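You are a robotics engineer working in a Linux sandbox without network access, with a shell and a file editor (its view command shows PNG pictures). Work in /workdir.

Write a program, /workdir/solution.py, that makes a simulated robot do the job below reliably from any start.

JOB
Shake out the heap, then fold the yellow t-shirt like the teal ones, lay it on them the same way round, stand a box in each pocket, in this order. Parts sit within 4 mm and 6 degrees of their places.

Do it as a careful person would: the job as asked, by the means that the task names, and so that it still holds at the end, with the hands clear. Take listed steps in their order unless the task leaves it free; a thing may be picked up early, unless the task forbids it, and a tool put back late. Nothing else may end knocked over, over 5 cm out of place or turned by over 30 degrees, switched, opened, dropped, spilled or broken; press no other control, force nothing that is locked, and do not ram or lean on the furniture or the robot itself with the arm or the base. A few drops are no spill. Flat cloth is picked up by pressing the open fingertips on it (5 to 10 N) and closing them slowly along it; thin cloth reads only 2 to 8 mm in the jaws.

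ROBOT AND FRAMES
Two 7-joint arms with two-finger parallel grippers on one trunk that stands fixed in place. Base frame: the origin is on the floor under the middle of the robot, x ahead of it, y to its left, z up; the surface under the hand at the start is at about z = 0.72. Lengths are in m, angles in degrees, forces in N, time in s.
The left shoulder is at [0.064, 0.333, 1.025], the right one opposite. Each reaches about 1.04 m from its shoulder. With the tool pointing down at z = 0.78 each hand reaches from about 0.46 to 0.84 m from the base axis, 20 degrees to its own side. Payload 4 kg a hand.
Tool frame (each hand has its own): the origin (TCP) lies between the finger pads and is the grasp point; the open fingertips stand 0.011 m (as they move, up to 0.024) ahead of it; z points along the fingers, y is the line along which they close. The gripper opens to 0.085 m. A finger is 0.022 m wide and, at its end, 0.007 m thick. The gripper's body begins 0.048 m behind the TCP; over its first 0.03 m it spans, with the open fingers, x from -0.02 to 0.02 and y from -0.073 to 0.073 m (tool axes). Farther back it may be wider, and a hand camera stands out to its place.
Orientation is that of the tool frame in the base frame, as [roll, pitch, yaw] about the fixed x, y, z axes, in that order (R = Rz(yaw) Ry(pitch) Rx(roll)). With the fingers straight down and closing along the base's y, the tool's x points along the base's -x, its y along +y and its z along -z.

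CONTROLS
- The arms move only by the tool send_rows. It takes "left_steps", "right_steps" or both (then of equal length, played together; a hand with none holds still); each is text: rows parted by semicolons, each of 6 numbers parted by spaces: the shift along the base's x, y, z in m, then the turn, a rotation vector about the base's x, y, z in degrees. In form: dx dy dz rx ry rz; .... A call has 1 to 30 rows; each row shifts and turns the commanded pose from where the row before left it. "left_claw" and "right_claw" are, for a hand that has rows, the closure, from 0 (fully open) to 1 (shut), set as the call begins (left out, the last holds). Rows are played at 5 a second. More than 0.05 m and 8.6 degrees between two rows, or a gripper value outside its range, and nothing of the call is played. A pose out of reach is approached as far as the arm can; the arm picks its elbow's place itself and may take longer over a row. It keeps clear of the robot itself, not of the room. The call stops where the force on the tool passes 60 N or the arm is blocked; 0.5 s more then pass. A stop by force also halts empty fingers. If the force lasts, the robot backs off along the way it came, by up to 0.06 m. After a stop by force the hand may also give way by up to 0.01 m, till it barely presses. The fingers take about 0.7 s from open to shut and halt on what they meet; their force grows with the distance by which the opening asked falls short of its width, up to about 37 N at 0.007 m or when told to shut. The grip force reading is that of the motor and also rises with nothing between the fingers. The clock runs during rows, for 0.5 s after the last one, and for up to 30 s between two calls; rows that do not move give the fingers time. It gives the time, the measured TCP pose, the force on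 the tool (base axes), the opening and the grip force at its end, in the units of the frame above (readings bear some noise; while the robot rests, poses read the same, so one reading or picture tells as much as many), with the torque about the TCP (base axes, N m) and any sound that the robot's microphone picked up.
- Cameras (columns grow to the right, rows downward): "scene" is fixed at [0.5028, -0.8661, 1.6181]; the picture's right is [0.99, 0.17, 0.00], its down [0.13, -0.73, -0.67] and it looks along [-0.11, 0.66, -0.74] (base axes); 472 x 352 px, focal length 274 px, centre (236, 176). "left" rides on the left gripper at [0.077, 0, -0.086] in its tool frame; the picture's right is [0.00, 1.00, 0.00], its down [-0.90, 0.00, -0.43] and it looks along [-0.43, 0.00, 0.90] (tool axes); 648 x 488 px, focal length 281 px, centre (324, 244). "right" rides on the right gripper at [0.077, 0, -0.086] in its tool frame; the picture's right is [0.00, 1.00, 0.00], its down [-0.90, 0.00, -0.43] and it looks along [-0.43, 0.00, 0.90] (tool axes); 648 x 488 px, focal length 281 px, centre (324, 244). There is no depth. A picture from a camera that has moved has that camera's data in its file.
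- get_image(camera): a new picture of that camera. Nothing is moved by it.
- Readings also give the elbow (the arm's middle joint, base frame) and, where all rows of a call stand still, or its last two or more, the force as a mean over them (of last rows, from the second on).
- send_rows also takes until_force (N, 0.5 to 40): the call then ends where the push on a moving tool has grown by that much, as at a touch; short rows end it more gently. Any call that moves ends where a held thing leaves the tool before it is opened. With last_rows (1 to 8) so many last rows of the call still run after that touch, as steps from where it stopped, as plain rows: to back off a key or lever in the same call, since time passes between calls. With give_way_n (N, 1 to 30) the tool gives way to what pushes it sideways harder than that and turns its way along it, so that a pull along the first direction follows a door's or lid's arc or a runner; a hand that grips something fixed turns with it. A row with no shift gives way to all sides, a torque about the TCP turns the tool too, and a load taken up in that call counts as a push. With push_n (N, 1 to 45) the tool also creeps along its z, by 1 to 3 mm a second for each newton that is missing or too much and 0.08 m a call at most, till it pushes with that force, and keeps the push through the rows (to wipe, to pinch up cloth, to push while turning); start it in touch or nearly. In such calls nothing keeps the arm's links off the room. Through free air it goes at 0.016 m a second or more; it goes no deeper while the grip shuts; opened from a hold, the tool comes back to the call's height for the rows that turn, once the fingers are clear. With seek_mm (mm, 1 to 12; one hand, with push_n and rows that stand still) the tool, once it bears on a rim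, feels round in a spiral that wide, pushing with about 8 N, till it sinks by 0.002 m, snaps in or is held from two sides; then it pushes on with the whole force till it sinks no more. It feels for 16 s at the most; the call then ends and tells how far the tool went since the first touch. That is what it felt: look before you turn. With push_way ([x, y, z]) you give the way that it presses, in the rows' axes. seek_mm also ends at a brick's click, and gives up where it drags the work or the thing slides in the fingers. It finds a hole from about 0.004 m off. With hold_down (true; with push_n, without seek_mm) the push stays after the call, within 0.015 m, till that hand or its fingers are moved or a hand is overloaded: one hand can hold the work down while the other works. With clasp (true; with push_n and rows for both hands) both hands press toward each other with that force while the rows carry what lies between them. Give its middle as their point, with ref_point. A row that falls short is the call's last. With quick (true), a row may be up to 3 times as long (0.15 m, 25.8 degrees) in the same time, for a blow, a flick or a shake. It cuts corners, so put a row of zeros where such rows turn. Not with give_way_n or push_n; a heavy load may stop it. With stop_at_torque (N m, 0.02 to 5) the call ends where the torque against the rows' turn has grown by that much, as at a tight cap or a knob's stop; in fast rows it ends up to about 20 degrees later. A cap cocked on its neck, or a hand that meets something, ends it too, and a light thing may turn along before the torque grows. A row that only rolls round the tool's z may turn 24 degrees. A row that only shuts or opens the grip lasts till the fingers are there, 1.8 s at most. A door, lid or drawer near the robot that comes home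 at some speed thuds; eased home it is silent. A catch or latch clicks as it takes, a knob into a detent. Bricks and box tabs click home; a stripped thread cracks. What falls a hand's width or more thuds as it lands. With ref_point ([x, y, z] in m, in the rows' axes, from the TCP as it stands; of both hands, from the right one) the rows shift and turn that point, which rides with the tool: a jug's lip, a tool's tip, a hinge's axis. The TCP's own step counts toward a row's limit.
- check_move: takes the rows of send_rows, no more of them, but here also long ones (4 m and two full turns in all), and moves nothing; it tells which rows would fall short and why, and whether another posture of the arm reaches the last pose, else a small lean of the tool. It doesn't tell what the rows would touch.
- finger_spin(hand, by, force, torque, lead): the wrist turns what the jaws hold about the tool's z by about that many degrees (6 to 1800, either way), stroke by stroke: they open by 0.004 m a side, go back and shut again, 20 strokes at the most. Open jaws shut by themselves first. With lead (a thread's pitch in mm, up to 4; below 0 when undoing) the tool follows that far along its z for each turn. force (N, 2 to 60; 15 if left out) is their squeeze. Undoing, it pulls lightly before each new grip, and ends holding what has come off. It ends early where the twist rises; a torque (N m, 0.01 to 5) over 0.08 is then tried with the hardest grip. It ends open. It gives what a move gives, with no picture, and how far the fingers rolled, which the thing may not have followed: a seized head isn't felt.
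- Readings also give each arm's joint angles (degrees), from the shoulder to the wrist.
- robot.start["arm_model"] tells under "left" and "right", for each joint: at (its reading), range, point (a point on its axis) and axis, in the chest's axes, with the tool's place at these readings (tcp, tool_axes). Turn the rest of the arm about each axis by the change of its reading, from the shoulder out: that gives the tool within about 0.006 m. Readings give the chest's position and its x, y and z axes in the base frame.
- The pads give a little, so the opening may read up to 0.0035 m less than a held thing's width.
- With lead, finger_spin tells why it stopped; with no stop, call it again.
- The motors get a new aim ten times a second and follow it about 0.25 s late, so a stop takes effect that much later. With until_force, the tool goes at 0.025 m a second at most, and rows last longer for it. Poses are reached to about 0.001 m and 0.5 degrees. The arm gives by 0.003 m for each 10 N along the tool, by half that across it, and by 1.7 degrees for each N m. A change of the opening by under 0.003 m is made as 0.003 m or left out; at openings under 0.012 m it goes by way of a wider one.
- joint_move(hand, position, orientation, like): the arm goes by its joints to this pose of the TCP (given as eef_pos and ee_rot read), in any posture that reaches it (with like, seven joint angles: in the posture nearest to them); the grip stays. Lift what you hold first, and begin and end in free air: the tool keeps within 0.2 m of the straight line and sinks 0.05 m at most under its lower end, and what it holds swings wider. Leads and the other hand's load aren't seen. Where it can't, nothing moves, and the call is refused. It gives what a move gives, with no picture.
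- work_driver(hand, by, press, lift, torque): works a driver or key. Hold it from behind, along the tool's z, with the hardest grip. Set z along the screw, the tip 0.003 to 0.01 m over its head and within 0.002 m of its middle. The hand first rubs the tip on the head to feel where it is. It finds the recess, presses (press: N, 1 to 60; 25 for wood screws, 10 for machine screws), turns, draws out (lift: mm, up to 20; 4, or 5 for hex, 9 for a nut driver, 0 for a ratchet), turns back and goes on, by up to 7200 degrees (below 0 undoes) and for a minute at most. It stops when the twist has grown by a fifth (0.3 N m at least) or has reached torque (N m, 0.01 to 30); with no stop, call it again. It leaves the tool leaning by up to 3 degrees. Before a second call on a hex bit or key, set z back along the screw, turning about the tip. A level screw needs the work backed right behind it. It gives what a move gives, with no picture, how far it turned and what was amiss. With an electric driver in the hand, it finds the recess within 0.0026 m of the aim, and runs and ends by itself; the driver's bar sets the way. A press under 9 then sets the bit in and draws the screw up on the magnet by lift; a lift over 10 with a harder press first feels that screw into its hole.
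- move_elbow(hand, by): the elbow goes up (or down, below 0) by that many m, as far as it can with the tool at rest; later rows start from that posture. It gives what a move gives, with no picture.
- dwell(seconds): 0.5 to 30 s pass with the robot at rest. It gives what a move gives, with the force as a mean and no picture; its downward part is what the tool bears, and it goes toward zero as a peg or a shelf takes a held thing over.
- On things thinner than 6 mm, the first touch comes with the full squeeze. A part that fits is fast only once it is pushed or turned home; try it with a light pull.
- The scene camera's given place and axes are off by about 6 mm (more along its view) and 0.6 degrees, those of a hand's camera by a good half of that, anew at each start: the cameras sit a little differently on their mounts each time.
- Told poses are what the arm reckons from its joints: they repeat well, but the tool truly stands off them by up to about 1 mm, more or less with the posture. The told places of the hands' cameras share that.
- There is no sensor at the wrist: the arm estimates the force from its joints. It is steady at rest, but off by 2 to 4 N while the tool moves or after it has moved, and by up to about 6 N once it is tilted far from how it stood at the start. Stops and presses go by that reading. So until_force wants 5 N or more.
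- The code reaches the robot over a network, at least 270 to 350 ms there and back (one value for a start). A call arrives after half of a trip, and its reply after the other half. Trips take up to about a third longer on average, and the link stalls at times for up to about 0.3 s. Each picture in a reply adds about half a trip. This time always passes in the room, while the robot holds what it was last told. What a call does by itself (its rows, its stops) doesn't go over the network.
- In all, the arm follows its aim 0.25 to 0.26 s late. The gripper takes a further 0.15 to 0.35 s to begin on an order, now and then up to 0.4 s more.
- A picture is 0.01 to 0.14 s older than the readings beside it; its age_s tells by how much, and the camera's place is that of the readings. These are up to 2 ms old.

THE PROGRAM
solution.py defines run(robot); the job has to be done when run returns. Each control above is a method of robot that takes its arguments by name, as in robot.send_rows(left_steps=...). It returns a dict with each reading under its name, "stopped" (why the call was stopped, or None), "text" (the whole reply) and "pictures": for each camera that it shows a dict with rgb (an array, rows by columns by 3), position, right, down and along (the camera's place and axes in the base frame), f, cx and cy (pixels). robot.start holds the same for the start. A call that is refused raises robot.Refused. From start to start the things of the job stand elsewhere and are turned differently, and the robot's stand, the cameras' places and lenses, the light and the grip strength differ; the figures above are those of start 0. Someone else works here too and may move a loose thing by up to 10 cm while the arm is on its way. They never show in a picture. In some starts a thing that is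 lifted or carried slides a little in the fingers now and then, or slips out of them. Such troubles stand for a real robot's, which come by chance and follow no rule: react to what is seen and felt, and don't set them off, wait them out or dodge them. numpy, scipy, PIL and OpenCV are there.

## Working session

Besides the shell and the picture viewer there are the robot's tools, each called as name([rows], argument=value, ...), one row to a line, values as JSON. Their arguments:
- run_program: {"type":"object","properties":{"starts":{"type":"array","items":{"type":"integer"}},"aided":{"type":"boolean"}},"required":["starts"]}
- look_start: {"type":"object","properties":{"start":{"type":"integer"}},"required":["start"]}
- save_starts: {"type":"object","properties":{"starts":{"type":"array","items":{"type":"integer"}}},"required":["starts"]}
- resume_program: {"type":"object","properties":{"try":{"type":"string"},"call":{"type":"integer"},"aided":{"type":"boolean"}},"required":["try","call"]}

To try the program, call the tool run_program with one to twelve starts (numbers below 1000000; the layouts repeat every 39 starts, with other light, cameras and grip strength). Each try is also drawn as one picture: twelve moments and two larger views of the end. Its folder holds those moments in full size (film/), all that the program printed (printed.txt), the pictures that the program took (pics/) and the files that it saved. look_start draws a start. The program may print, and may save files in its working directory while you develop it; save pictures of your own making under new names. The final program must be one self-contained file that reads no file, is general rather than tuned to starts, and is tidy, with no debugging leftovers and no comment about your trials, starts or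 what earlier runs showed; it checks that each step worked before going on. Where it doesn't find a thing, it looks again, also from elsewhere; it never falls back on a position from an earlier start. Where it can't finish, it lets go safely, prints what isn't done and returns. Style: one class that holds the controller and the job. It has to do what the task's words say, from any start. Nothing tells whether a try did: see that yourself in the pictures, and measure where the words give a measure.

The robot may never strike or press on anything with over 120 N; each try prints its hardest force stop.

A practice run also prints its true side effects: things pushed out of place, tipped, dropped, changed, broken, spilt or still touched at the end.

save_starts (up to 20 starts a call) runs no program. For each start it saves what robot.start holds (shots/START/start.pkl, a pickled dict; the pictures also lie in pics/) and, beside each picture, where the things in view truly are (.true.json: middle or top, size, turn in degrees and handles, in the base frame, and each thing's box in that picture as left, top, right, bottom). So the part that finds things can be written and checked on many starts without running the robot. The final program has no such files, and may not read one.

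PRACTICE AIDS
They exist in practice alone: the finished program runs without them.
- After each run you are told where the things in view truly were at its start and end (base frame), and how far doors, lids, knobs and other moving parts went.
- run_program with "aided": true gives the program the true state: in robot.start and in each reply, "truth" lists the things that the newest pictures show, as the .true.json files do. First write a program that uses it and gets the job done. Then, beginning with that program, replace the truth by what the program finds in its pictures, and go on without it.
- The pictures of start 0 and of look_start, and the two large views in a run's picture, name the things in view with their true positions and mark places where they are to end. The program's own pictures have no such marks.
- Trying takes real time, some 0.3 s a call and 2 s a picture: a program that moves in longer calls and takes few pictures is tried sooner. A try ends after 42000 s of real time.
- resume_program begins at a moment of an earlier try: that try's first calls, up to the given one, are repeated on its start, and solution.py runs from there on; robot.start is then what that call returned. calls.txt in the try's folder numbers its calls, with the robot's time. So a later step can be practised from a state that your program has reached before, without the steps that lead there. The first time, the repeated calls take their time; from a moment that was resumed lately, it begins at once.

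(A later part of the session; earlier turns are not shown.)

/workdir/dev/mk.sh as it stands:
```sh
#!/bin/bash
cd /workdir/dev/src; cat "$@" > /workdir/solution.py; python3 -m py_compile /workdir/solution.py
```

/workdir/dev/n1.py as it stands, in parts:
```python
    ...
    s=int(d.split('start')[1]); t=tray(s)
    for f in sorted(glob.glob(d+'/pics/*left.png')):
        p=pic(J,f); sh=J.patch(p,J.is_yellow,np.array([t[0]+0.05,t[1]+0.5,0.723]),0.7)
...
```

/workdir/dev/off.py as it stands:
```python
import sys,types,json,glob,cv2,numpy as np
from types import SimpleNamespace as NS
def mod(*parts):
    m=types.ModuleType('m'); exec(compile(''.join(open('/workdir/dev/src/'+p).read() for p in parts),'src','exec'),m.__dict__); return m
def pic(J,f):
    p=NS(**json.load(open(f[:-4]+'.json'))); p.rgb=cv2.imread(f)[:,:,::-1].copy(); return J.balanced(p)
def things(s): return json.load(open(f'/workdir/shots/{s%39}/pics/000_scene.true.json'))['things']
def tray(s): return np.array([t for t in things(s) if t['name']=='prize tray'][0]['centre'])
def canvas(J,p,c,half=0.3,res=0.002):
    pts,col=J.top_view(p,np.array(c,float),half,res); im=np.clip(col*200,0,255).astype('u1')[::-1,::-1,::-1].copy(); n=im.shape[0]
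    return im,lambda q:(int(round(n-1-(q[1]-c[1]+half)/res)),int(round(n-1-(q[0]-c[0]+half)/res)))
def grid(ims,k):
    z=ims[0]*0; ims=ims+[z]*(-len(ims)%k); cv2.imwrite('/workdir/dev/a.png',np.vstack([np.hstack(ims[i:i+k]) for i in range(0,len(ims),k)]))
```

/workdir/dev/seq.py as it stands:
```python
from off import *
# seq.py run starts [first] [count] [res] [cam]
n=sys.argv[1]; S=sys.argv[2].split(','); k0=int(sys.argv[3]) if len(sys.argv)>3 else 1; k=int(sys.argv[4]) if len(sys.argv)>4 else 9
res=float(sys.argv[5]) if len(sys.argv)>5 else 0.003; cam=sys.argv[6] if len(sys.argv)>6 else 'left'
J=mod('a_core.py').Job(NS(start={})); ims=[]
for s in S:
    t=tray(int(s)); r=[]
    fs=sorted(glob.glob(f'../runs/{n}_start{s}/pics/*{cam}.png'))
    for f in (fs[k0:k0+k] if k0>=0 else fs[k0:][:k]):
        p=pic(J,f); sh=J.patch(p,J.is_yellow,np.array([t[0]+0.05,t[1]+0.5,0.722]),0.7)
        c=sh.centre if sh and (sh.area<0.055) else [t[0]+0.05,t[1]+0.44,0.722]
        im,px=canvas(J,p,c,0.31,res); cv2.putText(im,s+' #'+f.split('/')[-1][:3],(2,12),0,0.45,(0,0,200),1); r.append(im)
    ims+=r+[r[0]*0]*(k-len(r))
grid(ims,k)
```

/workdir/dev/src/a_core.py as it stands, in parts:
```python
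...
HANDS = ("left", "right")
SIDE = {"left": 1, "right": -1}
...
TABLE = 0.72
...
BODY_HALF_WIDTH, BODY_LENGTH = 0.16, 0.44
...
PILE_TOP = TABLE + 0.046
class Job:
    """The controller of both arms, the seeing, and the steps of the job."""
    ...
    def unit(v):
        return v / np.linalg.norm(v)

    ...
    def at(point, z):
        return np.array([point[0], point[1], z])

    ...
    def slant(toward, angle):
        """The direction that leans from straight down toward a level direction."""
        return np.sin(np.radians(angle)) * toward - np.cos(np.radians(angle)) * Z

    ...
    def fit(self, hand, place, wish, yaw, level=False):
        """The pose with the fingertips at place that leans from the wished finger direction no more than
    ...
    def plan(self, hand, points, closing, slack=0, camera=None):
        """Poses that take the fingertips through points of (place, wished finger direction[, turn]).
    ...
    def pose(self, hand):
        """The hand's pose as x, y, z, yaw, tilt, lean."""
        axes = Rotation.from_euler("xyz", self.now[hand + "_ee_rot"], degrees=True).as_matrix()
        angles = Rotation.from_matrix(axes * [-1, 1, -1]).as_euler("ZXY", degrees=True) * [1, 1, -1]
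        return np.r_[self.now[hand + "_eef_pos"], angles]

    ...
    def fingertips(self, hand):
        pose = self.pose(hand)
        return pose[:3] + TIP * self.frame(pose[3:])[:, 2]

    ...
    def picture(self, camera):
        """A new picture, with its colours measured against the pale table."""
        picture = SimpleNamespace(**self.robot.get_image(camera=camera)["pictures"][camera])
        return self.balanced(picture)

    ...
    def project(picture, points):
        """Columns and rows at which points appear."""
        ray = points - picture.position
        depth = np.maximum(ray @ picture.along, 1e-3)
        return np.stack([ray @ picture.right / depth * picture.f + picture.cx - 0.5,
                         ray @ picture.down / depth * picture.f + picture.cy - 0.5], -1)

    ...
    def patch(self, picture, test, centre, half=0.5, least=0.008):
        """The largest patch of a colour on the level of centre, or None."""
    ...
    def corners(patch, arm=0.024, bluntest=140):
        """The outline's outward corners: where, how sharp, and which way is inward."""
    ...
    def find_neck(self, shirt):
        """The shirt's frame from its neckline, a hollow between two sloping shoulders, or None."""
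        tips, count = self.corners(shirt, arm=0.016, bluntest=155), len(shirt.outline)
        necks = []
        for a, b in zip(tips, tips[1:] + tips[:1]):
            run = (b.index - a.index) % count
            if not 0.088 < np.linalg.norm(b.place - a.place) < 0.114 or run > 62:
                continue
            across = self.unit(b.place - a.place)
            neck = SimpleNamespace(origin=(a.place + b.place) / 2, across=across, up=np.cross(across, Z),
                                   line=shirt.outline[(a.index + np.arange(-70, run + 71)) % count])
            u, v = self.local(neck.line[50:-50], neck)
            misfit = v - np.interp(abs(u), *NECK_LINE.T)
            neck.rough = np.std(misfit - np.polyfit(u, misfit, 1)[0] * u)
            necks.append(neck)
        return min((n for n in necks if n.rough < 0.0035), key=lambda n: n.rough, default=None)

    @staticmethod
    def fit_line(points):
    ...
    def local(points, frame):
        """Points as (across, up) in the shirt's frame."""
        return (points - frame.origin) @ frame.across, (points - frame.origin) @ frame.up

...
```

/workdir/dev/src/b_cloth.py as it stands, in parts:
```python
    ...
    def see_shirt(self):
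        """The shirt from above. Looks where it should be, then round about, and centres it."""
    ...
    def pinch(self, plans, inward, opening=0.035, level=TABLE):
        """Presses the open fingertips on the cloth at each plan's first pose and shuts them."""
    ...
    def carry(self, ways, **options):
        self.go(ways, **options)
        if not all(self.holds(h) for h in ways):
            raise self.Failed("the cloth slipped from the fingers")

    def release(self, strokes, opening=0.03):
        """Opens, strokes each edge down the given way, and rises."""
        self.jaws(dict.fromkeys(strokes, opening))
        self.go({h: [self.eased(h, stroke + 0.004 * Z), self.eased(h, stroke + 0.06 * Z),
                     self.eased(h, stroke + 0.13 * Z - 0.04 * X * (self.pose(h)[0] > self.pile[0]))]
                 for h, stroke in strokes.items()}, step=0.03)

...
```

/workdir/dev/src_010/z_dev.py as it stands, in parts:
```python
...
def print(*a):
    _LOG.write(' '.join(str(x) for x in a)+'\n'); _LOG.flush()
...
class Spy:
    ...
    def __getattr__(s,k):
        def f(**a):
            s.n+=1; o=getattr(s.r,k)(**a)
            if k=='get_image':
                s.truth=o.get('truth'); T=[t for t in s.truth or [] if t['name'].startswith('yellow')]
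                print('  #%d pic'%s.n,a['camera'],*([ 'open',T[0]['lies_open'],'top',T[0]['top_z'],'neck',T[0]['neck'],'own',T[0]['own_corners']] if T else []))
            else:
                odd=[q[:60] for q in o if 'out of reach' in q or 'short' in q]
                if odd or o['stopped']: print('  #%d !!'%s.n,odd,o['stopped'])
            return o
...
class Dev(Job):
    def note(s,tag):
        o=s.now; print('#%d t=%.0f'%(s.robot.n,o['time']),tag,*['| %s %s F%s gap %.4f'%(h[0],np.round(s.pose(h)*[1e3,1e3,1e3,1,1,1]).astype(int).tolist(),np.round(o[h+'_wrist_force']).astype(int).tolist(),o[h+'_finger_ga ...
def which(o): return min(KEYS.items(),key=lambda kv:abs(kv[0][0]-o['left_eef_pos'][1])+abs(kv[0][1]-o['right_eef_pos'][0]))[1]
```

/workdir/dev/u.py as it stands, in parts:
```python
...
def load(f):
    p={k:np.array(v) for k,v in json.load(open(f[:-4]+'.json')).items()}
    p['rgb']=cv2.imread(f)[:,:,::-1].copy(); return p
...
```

View /workdir/dev/b.png

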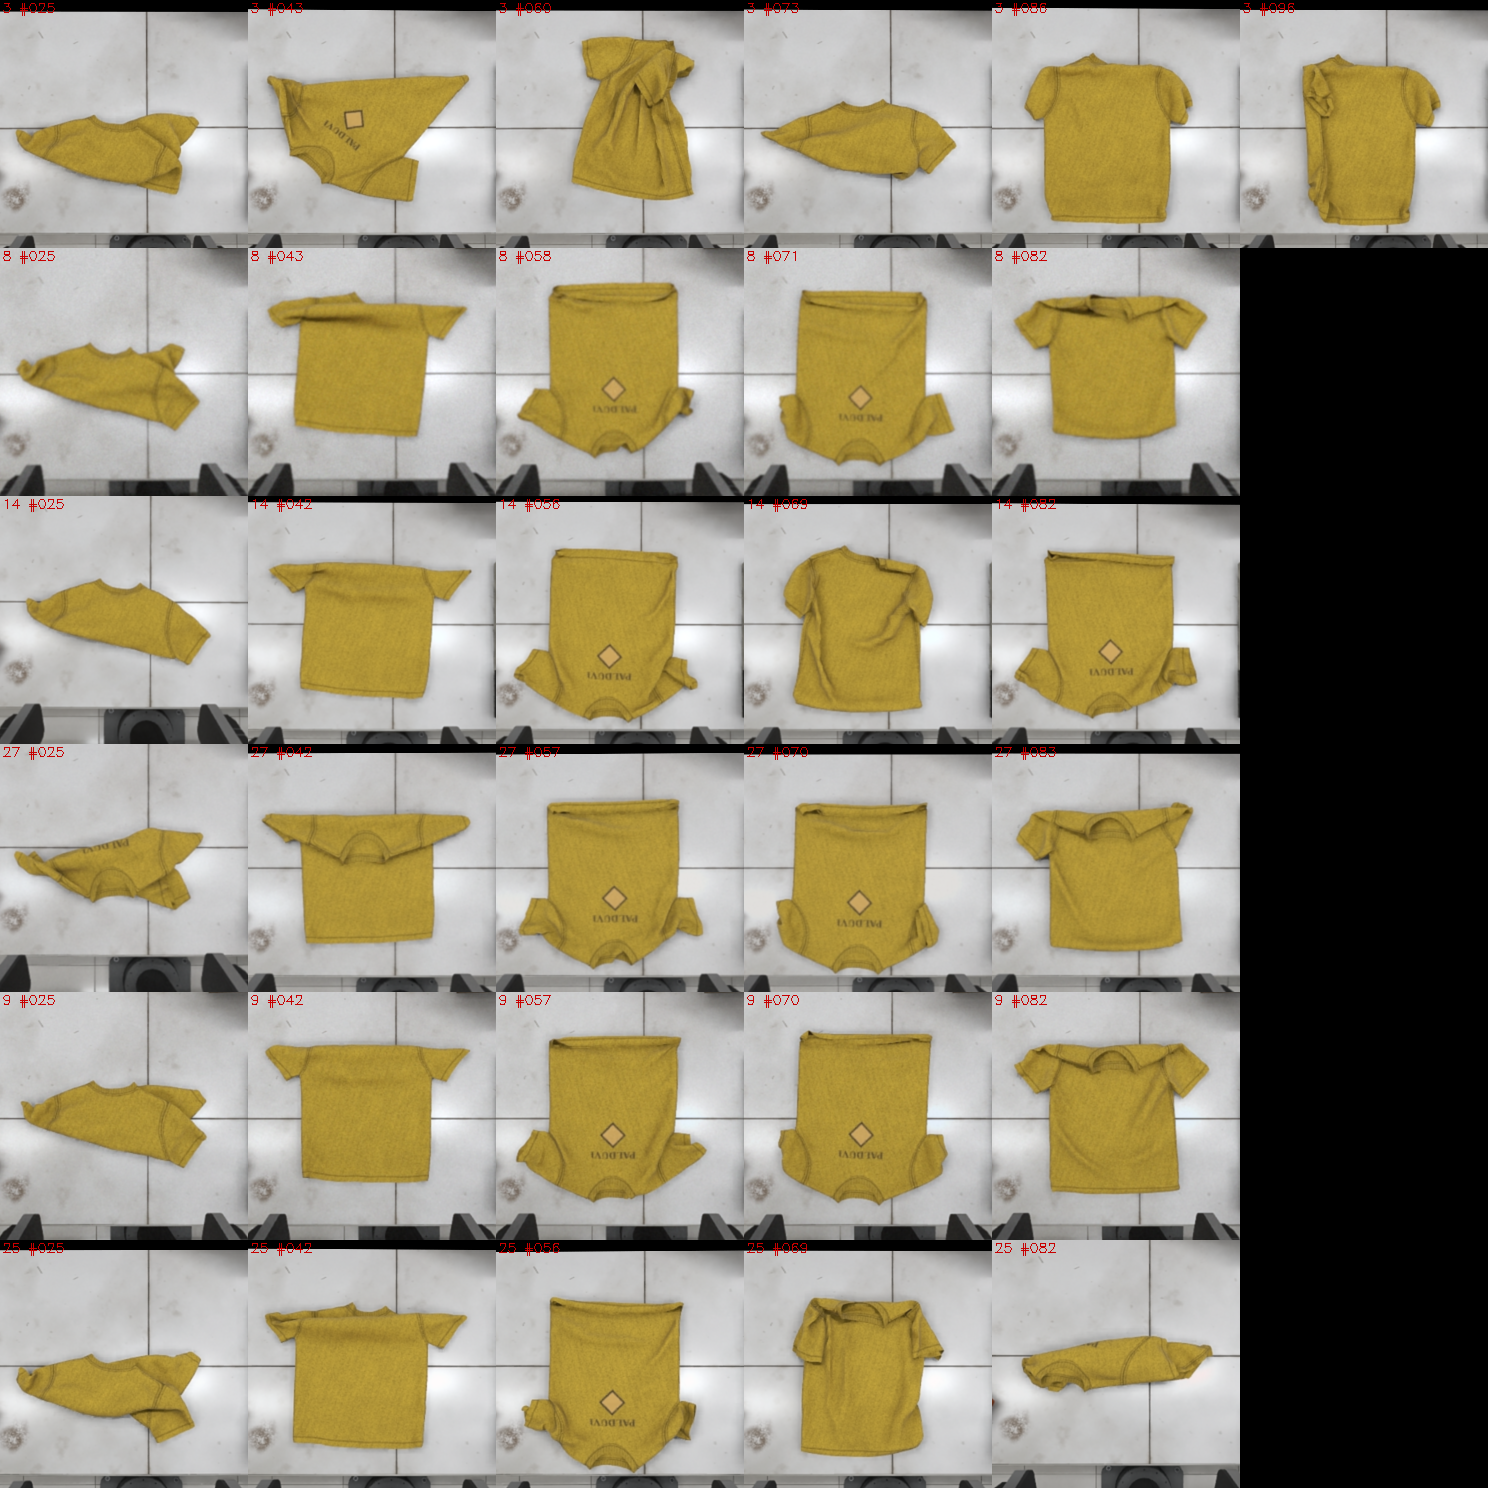

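View /workdir/dev/a.png

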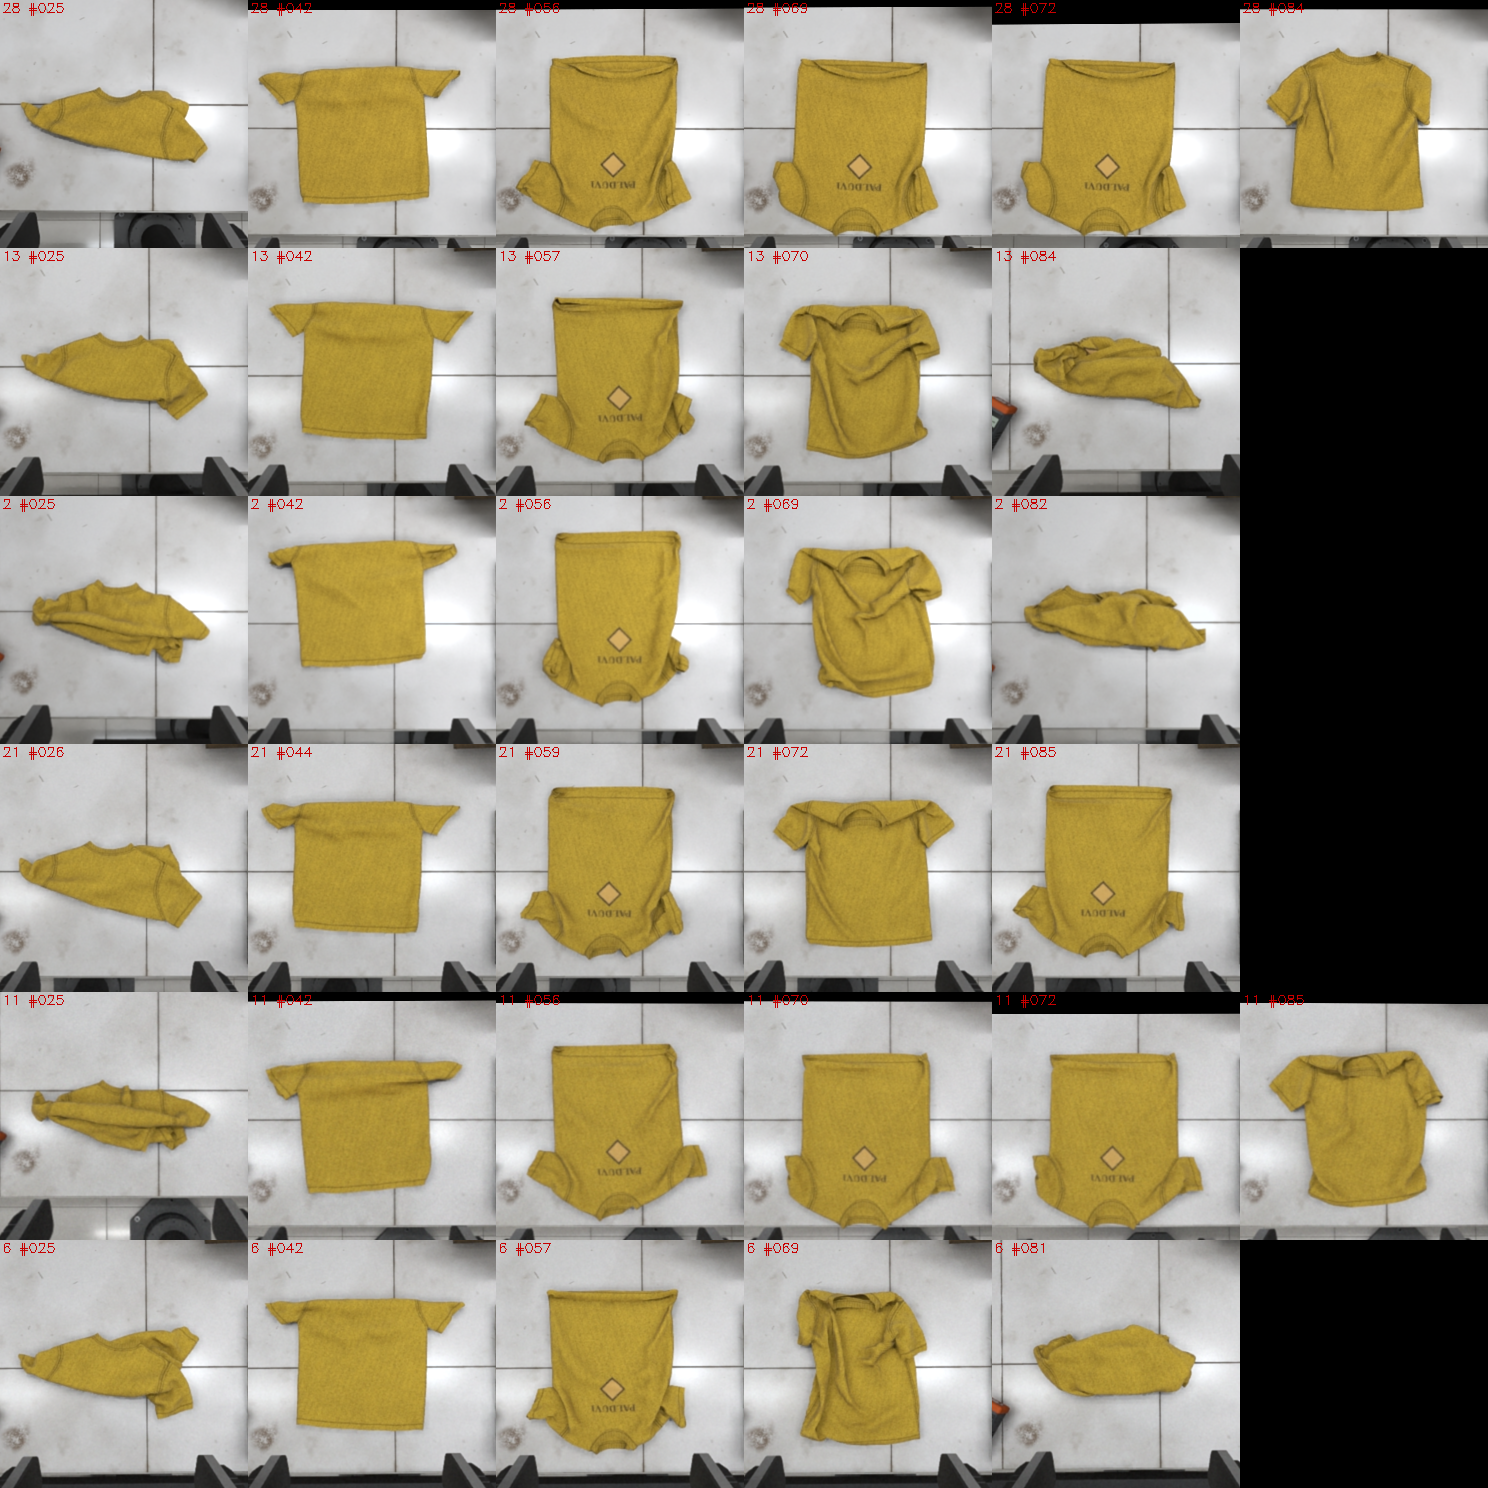

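```bash
cd /workdir/dev; tail -22 ../runs/011_start3/log.txt | grep -v ' pic ' | cut -c1-200; sed -n 28,44p ../runs/011_start14/calls.txt | cut -c1-110; grep -h 'span' ../runs/011_start*/log.txt | awk '{print $4,$6}' | grep -v '^0.2[0-9]' | tr '\n' ';'; python3 seq.py 011 3 -5 5 0.0016
```

```text
#84 t=258 v -0.013 0.416 u+ [77, 91, 100, 99, 97, 96, 96, 95, 95, 94] u- [83, 86, 89, 93, 96, 94, 92, 92, 92, 91]
#85 t=263 press | l [326, 256, 747, -85, 0, 9] F[2, 2, 11] gap 0.0409 | r [320, 117, 748, 95, 0, 12] F[-1, -1, 3] gap 0.0399
#87 t=266 pinched | l [325, 255, 757, -85, 0, 9] F[0, 1, 0] gap 0.0032 | r [319, 116, 758, 94, 0, 12] F[0, -1, 0] gap 0.0035
#88 t=271 half | l [669, 287, 774, -85, -21, 18] F[2, 1, 0] gap 0.0032 | r [688, 144, 775, 95, -6, 21] F[0, -1, 0] gap 0.0035
#92 t=281 v 0.185 0.410 u+ [97, 98, 101, 98, 93] u- [98, 93, 93, 94, 99]
#94 t=282 pile namespace(middle=array([ 0.56021649, -0.27510688,  0.766     ]), up=array([0.99997525, 0.00703504, 0.        ]), length=0.21570760011672974, width=0.1778574287891388)
#96 t=290 press | r [523, 204, 745, 95, 0, 0] F[0, 0, 4] gap 0.0605
#98 t=294 pinched | r [522, 203, 753, 95, 0, 0] F[-1, 0, 1] gap 0.0053
  #101 !! ['right hand out of reach, approached as far as the arm can'] None
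  #104 !! ['right hand out of reach, approached as far as the arm can'] None
#105 t=308 laid | r [631, 59, 1022, 153, -18, 7] F[1, -1, 1] gap 0.0053
#112 t=317 done
28 85.1 s send_rows
29 88.8 s send_rows
30 89.1 s get_image
31 94.2 s send_rows
32 95.8 s send_rows
33 96.9 s send_rows
34 100.2 s send_rows
35 103.6 s send_rows
36 108.5 s send_rows
37 109.9 s send_rows
38 111.9 s send_rows
39 115.6 s send_rows
40 115.9 s get_image
41 121.0 s send_rows
42 126.8 s send_rows
43 128.0 s send_rows
44 130.8 s send_rows
0.396 0.053;0.420 0.053;0.371 0.054;0.416 0.055;0.389 0.053;0.407 0.054;0.414 0.054;0.412 0.055;0.422 0.055;0.423 0.054;0.423 0.054;0.408 0.053;0.400 0.053;0.351 0.053;0.410 0.054;0.417 0.053;
```

View /workdir/dev/a.png

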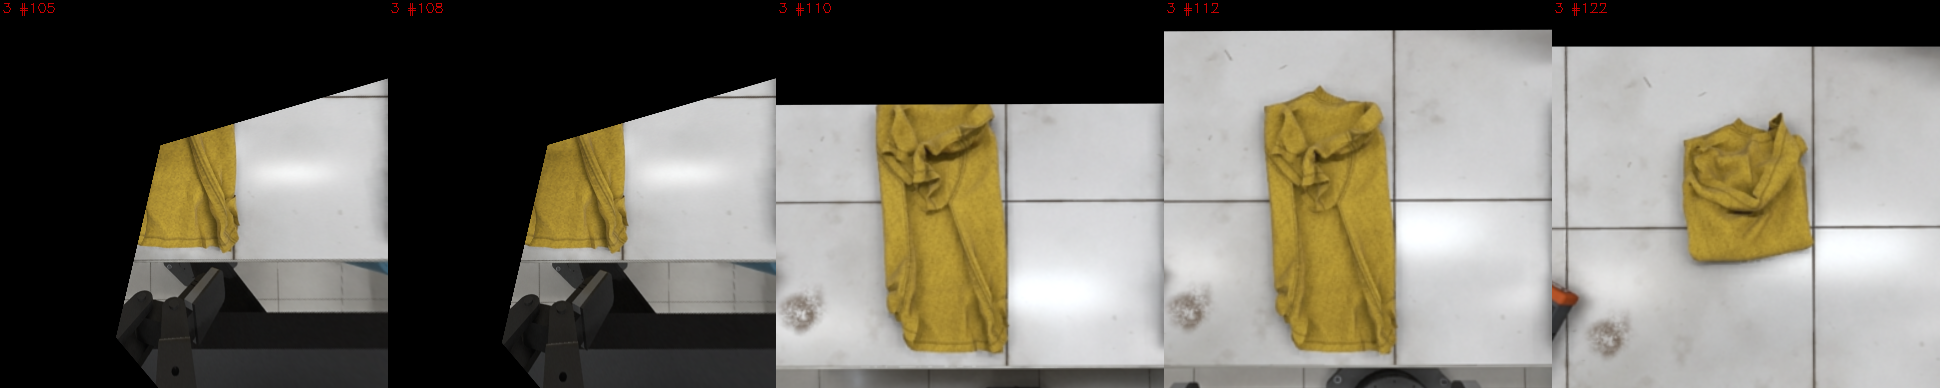

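```bash
cd /workdir/dev; grep -v ' pic ' ../runs/011_start3/log.txt | tail -22 | head -12 | cut -c1-200; ls ../runs/011_start3/; python3 - <<'E'
import cv2,glob,numpy as np
fs=sorted(glob.glob('../runs/011_start3/pics/*scene.png'))[1:]
print(fs)
ims=[cv2.resize(cv2.imread(f),None,fx=1.3,fy=1.3) for f in fs[-3:]]
cv2.imwrite('a.png',np.hstack(ims))
E
```

```text
#57 t=189 span 0.250 wider -0.001 | l [280, 299, 1162, -90, 0, 0] F[-1, -2, 0] gap 0.0032 | r [279, 50, 1162, 90, 0, 0] F[0, 0, 2] gap 0.0038
#62 t=203 state last=shoulders area=0.131 miss=[0.016 0.01 ] rough=0.002 w=0.299 skew=0.00 cover=0.972 print=0.000
#62 t=203 v -0.011 0.419 u+ [133, 141, 144, 142, 140, 136, 133, 175, 170, 150] u- [149, 159, 166, 171, 173, 177, 224, 237, 226, 196]
#63 t=209 press | l [599, 370, 746, -175, 0, 0] F[2, 0, 4] gap 0.0353 | r [332, 306, 745, -175, 0, 0] F[1, -2, 2] gap 0.0347
#65 t=217 pinched | l [599, 370, 756, -175, 0, 0] F[3, 0, -1] gap 0.0028 | r [332, 305, 756, -175, 0, 0] F[0, -2, 1] gap 0.0035
#70 t=227 v -0.013 0.417 u+ [79, 95, 106, 103, 102, 99, 98, 98, 98, 97] u- [138, 148, 157, 162, 166, 170, 218, 237, 224, 192]
#71 t=232 press | l [353, 60, 745, -175, 0, 0] F[0, -1, 4] gap 0.0357 | r [618, -14, 746, -175, 0, 0] F[0, -1, 6] gap 0.0353
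#73 t=239 pinched | l [352, 61, 756, -175, 0, 1] F[2, -2, 1] gap 0.0035 | r [617, -14, 755, -175, 0, 0] F[1, 0, 1] gap 0.0049
  #77 !! ['left hand out of reach, approached as far as the arm can'] None
  #79 !! ['left hand out of reach, approached as far as the arm can'] None
#84 t=258 v -0.013 0.416 u+ [77, 91, 100, 99, 97, 96, 96, 95, 95, 94] u- [83, 86, 89, 93, 96, 94, 92, 92, 92, 91]
#85 t=263 press | l [326, 256, 747, -85, 0, 9] F[2, 2, 11] gap 0.0409 | r [320, 117, 748, 95, 0, 12] F[-1, -1, 3] gap 0.0399
calls.txt
film
film.png
log.txt
pics
printed.txt
solution.py
['../runs/011_start3/pics/131_scene.png', '../runs/011_start3/pics/134_scene.png', '../runs/011_start3/pics/137_scene.png']
```

View /workdir/dev/a.png

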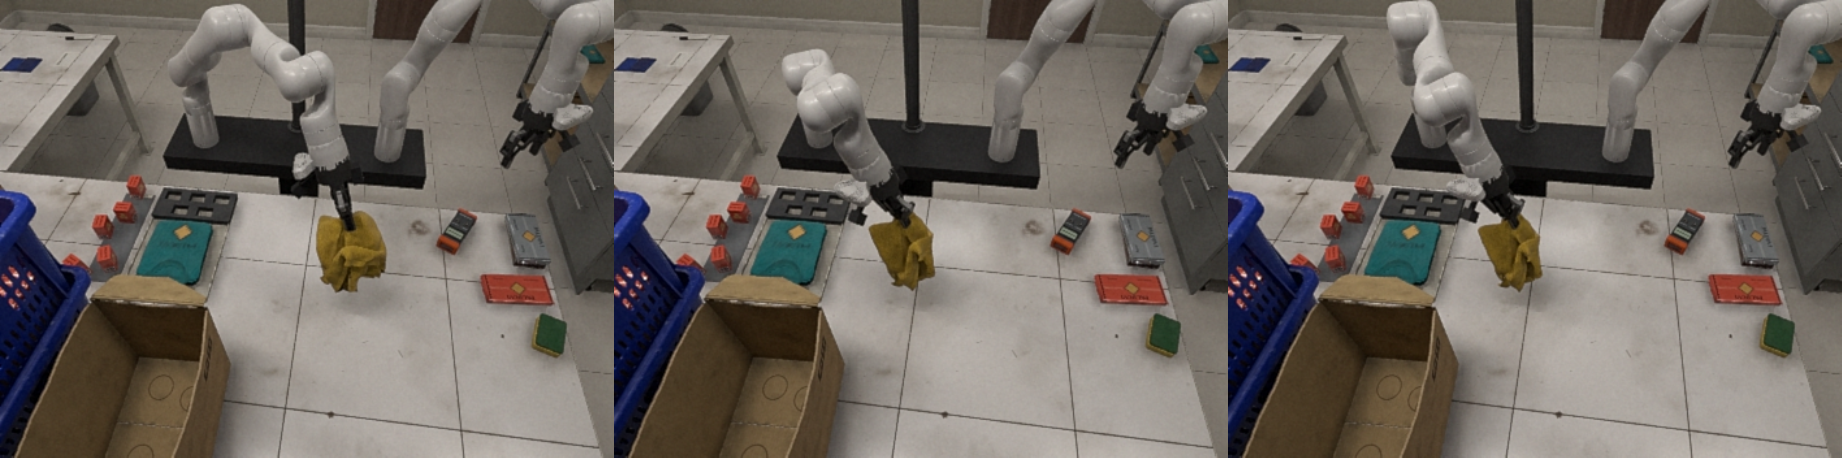

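```bash
cd /workdir/dev
python3 - <<'E'
import pickle
s=pickle.load(open('/workdir/shots/0/start.pkl','rb'))
for h in('left','right'):
    m=s['arm_model'][h]; print(h,[j['range'] for j in (m['joints'] if 'joints' in m else [v for v in m.values() if isinstance(v,dict)])])
print([k for k in s if 'joint' in k])
z=open('src/z_dev.py').read()
z=z.replace("print('  #%d !!'%s.n,odd,o['stopped'])","print('  #%d !!'%s.n,odd,(o['stopped'] or '')[:150],*[np.round(o[h+'_joint angles']).astype(int).tolist() for h in HANDS])")
z=z.replace("gap %.4f'%(h[0],","gap %.4f j%s'%(h[0],").replace("o[h+'_finger_gap']) for h","o[h+'_finger_gap'],np.round(o[h+'_joint angles'][2::2]+o[h+'_joint angles'][5:6]).astype(int).tolist()) for h")
z+='''def resumed(robot,tx,ty,**v):
    j=Dev(Spy(robot)); j.v=v; j.pile=np.array([tx+0.052,ty+0.003,PILE_TOP]); front=j.pile[0]-0.255
    j.near=float(np.clip(0.31,front+0.005,front+0.04)); j.area=np.array([j.near+BODY_LENGTH/2,j.pile[1]+0.45,TABLE]); return j
'''
open('src/z_dev.py','w').write(z)
E
grep -n 'span\|pile' ../runs/011_start14/log.txt | head -2 | cut -c1-160
cat > src/x2.py <<'E'
def tips_path(j,pts,x0=None,step=0.04,**k):
    ways={}
    for h in HANDS:
        p=j.pose(h); y=j.fingertips(h)[1]
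        ways[h]=[j.fit(h,np.array([x,y,TABLE+z]),-Z,p[3])[0] for x,z in pts]
    j.carry(ways,step=step,**k)
def draw_by_shoulders(j,neck,k=42,inset=0.014):
    plans={}; inw={}
    ends=sorted((70-k,len(neck.line)-71+k),key=lambda i:-neck.line[i][1])
    half=0.051+0.002*k*0.895-0.42*inset
    x=j.near+0.425-0.002*k*0.445-inset+0.01
    for h,i in zip(HANDS,ends):
        inw[h]=np.cross(Z,j.unit(neck.line[i+8]-neck.line[i-8])); g=j.at(neck.line[i]+inset*inw[h],TABLE)
        goal=np.array([x,neck.origin[1]+SIDE[h]*half,TABLE+0.014])
        plans[h]=j.plan(h,[(g,-Z),(goal+0.01*Z,-Z),(goal,j.slant(-X,15))],0,slack=30,camera=SIDE[h]*Y)
    j.pinch(plans,inw); j.carry({h:plans[h][1:] for h in HANDS},step=0.025); j.note('drawn'); j.release(dict.fromkeys(HANDS,0.025*X))
def run(robot):
    j=resumed(robot,0.51,-0.33); x0=j.near-0.03
    tips_path(j,[(x0,0.36),(x0+0.26,0.115),(x0+0.31,0.11)],rest=2); j.picture('scene'); j.picture('left')
    tips_path(j,[(x0+0.29,0.065),(x0+0.235,0.012)],step=0.025); j.note('down')
    j.release(dict.fromkeys(HANDS,0*X))
    sh=j.see_shirt(); neck=j.find_neck(sh); print('neck',neck and neck.origin)
    if neck:
        draw_by_shoulders(j,neck); j.see_shirt()
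E
./mk.sh a_core.py b_cloth.py z_dev.py x2.py
```

```text
left []
right []
['left_joint angles', 'right_joint angles']
3:pile [ 0.56658691 -0.32888439  0.766     ]
14:#25 t=77 span 0.416 wider 0.055 | l [287, 356, 1144, -90, 0, 0] F[2, -1, -1] gap 0.0035 | r [287, -114, 1144, 90, 0, 0] F[1, 0, -1] gap 0.0040
```

resume_program(try="011_start14", call=25, aided=true)

```text
start 14: the program ran to its end; ended at 92 s after 8 calls; force stops 0; side effects: none; picture: runs/012_start14/film.png
truly, at the start (base frame, m): yellow t-shirt middle [0.763, 0.504, 0.752], its own corners (two of the hem, then the upper outer ends) [[0.784, 0.427, 0.721], [0.762, 0.496, 0.721], [0.849, 0.573, 0.721], [0.7, 0.434, 0.721]], the middle of its top edge [0.768, 0.591, 0.725], 21% lying open; wafer cube box middle [0.346, -0.555, 0.757], turned 138.0 degrees; wafer cube box middle [0.418, -0.533, 0.757], turned -78.0 degrees; wafer cube box middle [0.554, -0.573, 0.757], turned -93.0 degrees; wafer cube box middle [0.576, -0.494, 0.757], turned 90.0 degrees; wafer cube box middle [0.638, -0.525, 0.757], turned -90.0 degrees; cubes board middle [0.5, -0.525, 0.723], turned -90.0 degrees; folded teal t-shirt middle [0.567, -0.328, 0.755], turned -90.0 degrees; prize tray middle [0.51, -0.33, 0.733], turned -90.0 degrees; folded teal t-shirt middle [0.57, -0.332, 0.734], turned -90.0 degrees
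truly, at the end (base frame, m): yellow t-shirt middle [0.508, 0.113, 0.727], its own corners (two of the hem, then the upper outer ends) [[0.357, -0.022, 0.722], [0.377, 0.275, 0.732], [0.523, 0.342, 0.735], [0.521, -0.137, 0.729]], the middle of its top edge [0.596, 0.109, 0.722], 56% lying open; wafer cube box middle [0.346, -0.555, 0.757], turned 138.0 degrees; wafer cube box middle [0.418, -0.533, 0.757], turned -78.0 degrees; wafer cube box middle [0.554, -0.573, 0.757], turned -93.0 degrees; wafer cube box middle [0.576, -0.494, 0.757], turned 90.0 degrees; wafer cube box middle [0.638, -0.525, 0.757], turned -90.0 degrees; folded teal t-shirt middle [0.567, -0.328, 0.755], turned -90.0 degrees; prize tray middle [0.51, -0.33, 0.733], turned -90.0 degrees; folded teal t-shirt middle [0.57, -0.332, 0.734], turned -90.0 degrees; near empty carton flap middle [0.829, -0.235, 1.004], turned to 212.0 degrees (shut 0.0, open 190.0); cubes board middle [0.5, -0.525, 0.723], turned -90.0 degrees
truly, parts that move: near empty carton flap turns from 0 (shut) to 190 (open) degrees: 212 at the start, 212 to 212 on the way, 212 at the end
```

```bash
cd /workdir/dev; cat > v.py <<'E'
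from off import *
# v.py run : all pictures of a (resumed) run; hand pictures as top views, scene pictures cropped
d=glob.glob(f'../runs/{sys.argv[1]}_start*')[0]; s=int(d.split('start')[1]); t=tray(s); J=mod('a_core.py').Job(NS(start={})); ims=[]
res=float(sys.argv[2]) if len(sys.argv)>2 else 0.0016
for f in sorted(glob.glob(d+'/pics/*.png'))[int(sys.argv[3]) if len(sys.argv)>3 else 0:]:
    if f.split('/')[-1].startswith('000'): continue
    p=pic(J,f); n=int(round(0.6/res))
    if 'scene' in f or p.position[2]<1.0:
        c=J.project(p,np.array([t[0]+0.05,t[1]+0.3,0.8])) if 'scene' in f else np.array([324,244]); r=90 if 'scene' in f else 240
        im=cv2.resize(cv2.getRectSubPix(p.rgb[:,:,::-1].copy(),(2*r,2*r),(float(c[0]),float(c[1]))),(n,n),interpolation=cv2.INTER_CUBIC)
    elif 'right' in f: im=cv2.resize(canvas(J,p,[t[0]+0.057,t[1],0.775],0.17,res/2)[0],(n,n))
    else: im=cv2.resize(canvas(J,p,[t[0]+0.03,t[1]+0.45,0.722],0.3,res)[0],(n,n))
    cv2.putText(im,f.split('/')[-1][:-4],(2,12),0,0.45,(0,0,200),1); ims.append(im)
grid(ims,min(len(ims),5))
E
python3 v.py 012; cut -c1-220 ../runs/012_start14/log.txt
```

```text
  #2 pic scene open 0.59 top 0.847 neck [0.62, 0.121, 0.76] own [[0.365, -0.019, 0.722], [0.376, 0.28, 0.732], [0.594, 0.355, 0.835], [0.596, -0.135, 0.828]]
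  #3 pic left open 0.59 top 0.847 neck [0.62, 0.121, 0.76] own [[0.365, -0.019, 0.722], [0.376, 0.28, 0.732], [0.594, 0.355, 0.835], [0.596, -0.135, 0.828]]
#4 t=84 down | l [516, 356, 756, -90, 0, 0] F[1, -2, 1] gap 0.0035 j[-4, 5, -91, 33] | r [516, -113, 756, 90, 0, 0] F[0, -2, 1] gap 0.0040 j[9, -10, -107, 39]
  #8 pic left open 0.56 top 0.746 neck [0.596, 0.109, 0.722] own [[0.357, -0.022, 0.722], [0.377, 0.275, 0.732], [0.523, 0.342, 0.735], [0.521, -0.137, 0.729]]
neck None
```

View /workdir/dev/a.png

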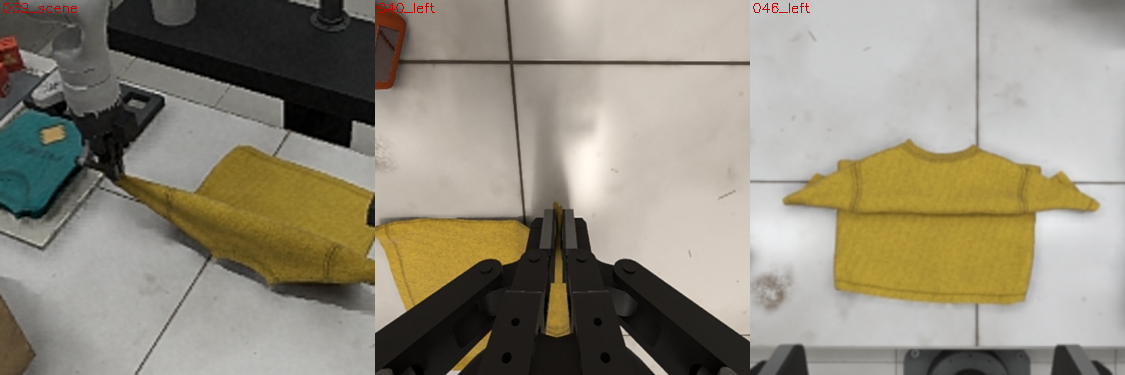

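```bash
cd /workdir/dev; cat > n4.py <<'E'
from off import *
J=mod('a_core.py').Job(NS(start={})); Z=np.array([0,0,1.]); NL=mod('a_core.py').NECK_LINE
for f in sys.argv[1:]:
    f=glob.glob('../runs/'+f+'*left.png')[0]; t=tray(int(f.split('start')[1].split('/')[0])); p=pic(J,f); sh=J.patch(p,J.is_yellow,np.array([t[0]+0.05,t[1]+0.5,0.723]),0.7)
    o=sh.outline; n=len(o); C=J.corners(sh,0.016,155)
    for a,b in zip(C,C[1:]+C[:1]):
        w=np.linalg.norm(b.place-a.place); run=(b.index-a.index)%n
        if not 0.07<w<0.13: continue
        ac=J.unit(b.place-a.place); fr=NS(origin=(a.place+b.place)/2,across=ac,up=np.cross(ac,Z))
        u,v=J.local(o[(a.index+np.arange(-20,run+21))%n],fr); m=v-np.interp(abs(u),*NL.T)
        if -v[20+run//2]>0.003: print(f[8:],'a%d'%(sh.area*1e3),'w%d run%d'%(w*1e3,run),(m[::8]*1e3).astype(int),'%.1f'%(1e3*np.std(m-np.polyfit(u,m,1)[0]*u)))
E
python3 n4.py 012_start14/pics/046 011_start{8/pics/058,27/pics/057,9/pics/057,28/pics/056,28/pics/084,11/pics/056,14/pics/025,28/pics/025}
```

```text
012_start14/pics/046_left.png a79 w106 run54 [15  0  0  1  3  4  7  6  2  0 -2 -5] 3.8
012_start14/pics/046_left.png a79 w103 run56 [ 8  3  0 -1 -4 -5 -6 -6 -4 -1  1  1  3] 4.1
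012_start14/pics/046_left.png a79 w113 run58 [-9 -6  0  0  3  6  6  4  0 -1  3 -2  2] 4.1
011_start9/pics/057_left.png a133 w93 run48 [-1 -2 -2  0  1  2  3  5  3  0  3 10] 2.3
011_start28/pics/084_left.png a125 w100 run54 [12  7  2 -1 -2 -4 -4 -5 -4  0 -2  0] 3.8
011_start14/pics/025_left.png a53 w102 run56 [ 6  2  0 -2 -7 -7 -6 -5 -4 -1  1  2  6] 4.2
011_start28/pics/025_left.png a51 w116 run64 [-22 -11   0   0   2   1  -1  -8 -13 -10  -3   4   0  -6] 6.8
011_start28/pics/025_left.png a51 w99 run55 [24 12  2 -1 -5 -8 -9 -8 -5 -1  0  3] 7.6
```

```bash
cd /workdir/dev; python3 - <<'E'
a=open('src/a_core.py').read()
a=a.replace('''            neck.rough = np.std(misfit - np.polyfit(u, misfit, 1)[0] * u)
            necks.append(neck)
        return min((n for n in necks if n.rough < 0.0035), key=lambda n: n.rough, default=None)
''','''            neck.rough = np.std(misfit - np.polyfit(u, misfit, 1)[0] * u)
            if neck.rough < 0.006 and v[len(v) // 2] < -0.004 and abs(self.local(shirt.centre, neck)[0]) < 0.05:
                necks.append(neck)
        return min(necks, key=lambda n: n.rough, default=None)
''').replace("if not 0.088 < np.linalg.norm(b.place - a.place) < 0.114 or run > 62:","if not 0.082 < np.linalg.norm(b.place - a.place) < 0.118 or run > 64:")
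open('src/a_core.py','w').write(a)
x=open('src/x2.py').read()
i=x.index('    tips_path(j,[(x0,0.36)'); k=x.index('    j.release(dict.fromkeys(HANDS,0*X))')
x=x[:i]+'''    tips_path(j,[(x0,0.32),(x0+0.25,0.10),(x0+0.35,0.09)],rest=1); j.picture('scene')
    tips_path(j,[(x0+0.345,0.06),(x0+0.315,0.012)],step=0.025); j.note('down')
'''+x[k:]
open('src/x2.py','w').write(x)
E
./mk.sh a_core.py b_cloth.py z_dev.py x2.py
```

```text
(no output)
```

resume_program(try="011_start14", call=25, aided=true)

```text
start 14: the program ran to its end; ended at 113 s after 15 calls; force stops 0; side effects: none; picture: runs/013_start14/film.png
truly, at the start (base frame, m): yellow t-shirt middle [0.763, 0.504, 0.752], its own corners (two of the hem, then the upper outer ends) [[0.784, 0.427, 0.721], [0.762, 0.496, 0.721], [0.849, 0.573, 0.721], [0.7, 0.434, 0.721]], the middle of its top edge [0.768, 0.591, 0.725], 21% lying open; wafer cube box middle [0.346, -0.555, 0.757], turned 138.0 degrees; wafer cube box middle [0.418, -0.533, 0.757], turned -78.0 degrees; wafer cube box middle [0.554, -0.573, 0.757], turned -93.0 degrees; wafer cube box middle [0.576, -0.494, 0.757], turned 90.0 degrees; wafer cube box middle [0.638, -0.525, 0.757], turned -90.0 degrees; cubes board middle [0.5, -0.525, 0.723], turned -90.0 degrees; folded teal t-shirt middle [0.567, -0.328, 0.755], turned -90.0 degrees; prize tray middle [0.51, -0.33, 0.733], turned -90.0 degrees; folded teal t-shirt middle [0.57, -0.332, 0.734], turned -90.0 degrees
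truly, at the end (base frame, m): yellow t-shirt middle [0.596, 0.112, 0.726], its own corners (two of the hem, then the upper outer ends) [[0.395, -0.032, 0.722], [0.415, 0.279, 0.731], [0.667, 0.337, 0.73], [0.678, -0.132, 0.722]], the middle of its top edge [0.742, 0.107, 0.722], 78% lying open; wafer cube box middle [0.346, -0.555, 0.757], turned 138.0 degrees; wafer cube box middle [0.418, -0.533, 0.757], turned -78.0 degrees; wafer cube box middle [0.554, -0.573, 0.757], turned -93.0 degrees; wafer cube box middle [0.576, -0.494, 0.757], turned 90.0 degrees; wafer cube box middle [0.638, -0.525, 0.757], turned -90.0 degrees; folded teal t-shirt middle [0.567, -0.328, 0.755], turned -90.0 degrees; prize tray middle [0.51, -0.33, 0.733], turned -90.0 degrees; folded teal t-shirt middle [0.57, -0.332, 0.734], turned -90.0 degrees; near empty carton flap middle [0.829, -0.235, 1.004], turned to 212.0 degrees (shut 0.0, open 190.0); cubes board middle [0.5, -0.525, 0.723], turned -90.0 degrees
truly, parts that move: barcode reader clear key slides from 0 (shut) to 2 (open) mm: -0 at the start, -0 to -0 on the way, -0 at the end; barcode reader power key slides from 0 (shut) to 2 (open) mm: -0 at the start, -0 to -0 on the way, -0 at the end; near empty carton flap turns from 0 (shut) to 190 (open) degrees: 212 at the start, 212 to 212 on the way, 212 at the end
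```

```bash
cd /workdir/dev; python3 v.py 013; cut -c1-220 ../runs/013_start14/log.txt
```

```text
  #2 pic scene open 0.61 top 0.827 neck [0.655, 0.121, 0.739] own [[0.387, -0.025, 0.722], [0.398, 0.281, 0.731], [0.633, 0.355, 0.815], [0.635, -0.135, 0.808]]
#3 t=84 down | l [597, 357, 756, -90, 0, 0] F[0, -1, 0] gap 0.0035 j[-5, 6, -91, 43] | r [597, -115, 756, 90, 0, 0] F[1, -1, 0] gap 0.0040 j[9, -10, -105, 50]
  #7 pic left open 0.67 top 0.747 neck [0.677, 0.107, 0.722] own [[0.383, -0.029, 0.722], [0.404, 0.279, 0.731], [0.605, 0.341, 0.735], [0.601, -0.137, 0.729]]
neck [0.68560834 0.11033873 0.723     ]
#8 t=97 press | l [644, 234, 748, -90, 0, 0] F[1, 1, 6] gap 0.0355 j[-7, 8, -105, 50] | r [636, -12, 749, 90, 0, 0] F[1, -2, 6] gap 0.0352 j[15, -16, -111, 63]
#10 t=101 pinched | l [643, 234, 756, -90, 0, 0] F[1, 0, -1] gap 0.0029 j[-9, 9, -106, 51] | r [635, -11, 756, 90, 0, 0] F[1, -2, 0] gap 0.0035 j[15, -15, -111, 64]
#11 t=104 drawn | l [699, 231, 758, -90, -9, 0] F[0, 0, 1] gap 0.0029 j[-8, 7, -101, 80] | r [697, -14, 759, 90, 3, 9] F[0, -2, 1] gap 0.0035 j[11, -20, -106, 74]
  #15 pic left open 0.78 top 0.743 neck [0.742, 0.107, 0.722] own [[0.395, -0.032, 0.722], [0.415, 0.279, 0.731], [0.667, 0.337, 0.73], [0.678, -0.132, 0.722]]
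```

View /workdir/dev/a.png

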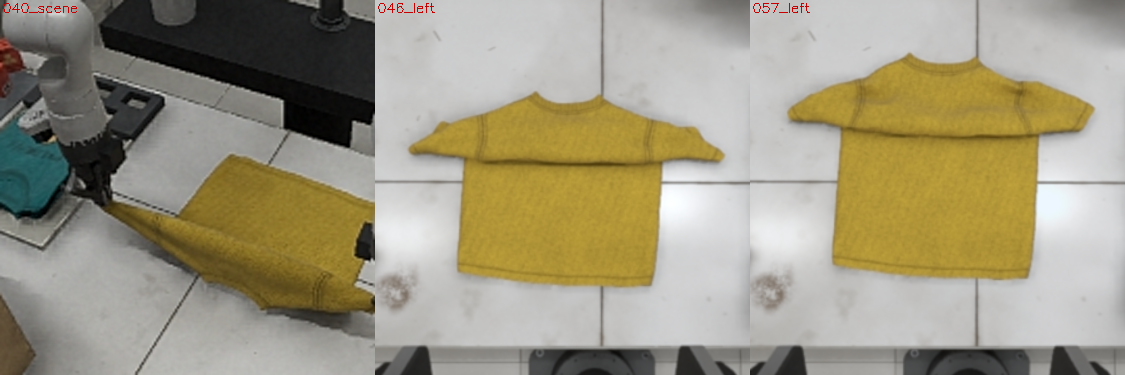

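```bash
cd /workdir/dev; python3 - <<'E'
x=open('src/x2.py').read()
i=x.index('    tips_path(j,[(x0,0.32)')
x=x[:i]+'''    tips_path(j,[(x0-0.03,0.33),(x0+0.2,0.11),(x0+0.27,0.09)],rest=1)
    tips_path(j,[(x0+0.265,0.06),(x0+0.24,0.012)],step=0.025); j.picture('scene')
    tips_path(j,[(x0+0.37,0.012)],step=0.02); j.note('pushed')
    j.release(dict.fromkeys(HANDS,0*X))
    sh=j.see_shirt(); neck=j.find_neck(sh); print('neck',neck and neck.origin)
    if neck:
        draw_by_shoulders(j,neck); j.see_shirt()
'''
open('src/x2.py','w').write(x)
E
./mk.sh a_core.py b_cloth.py z_dev.py x2.py
```

```text
(no output)
```

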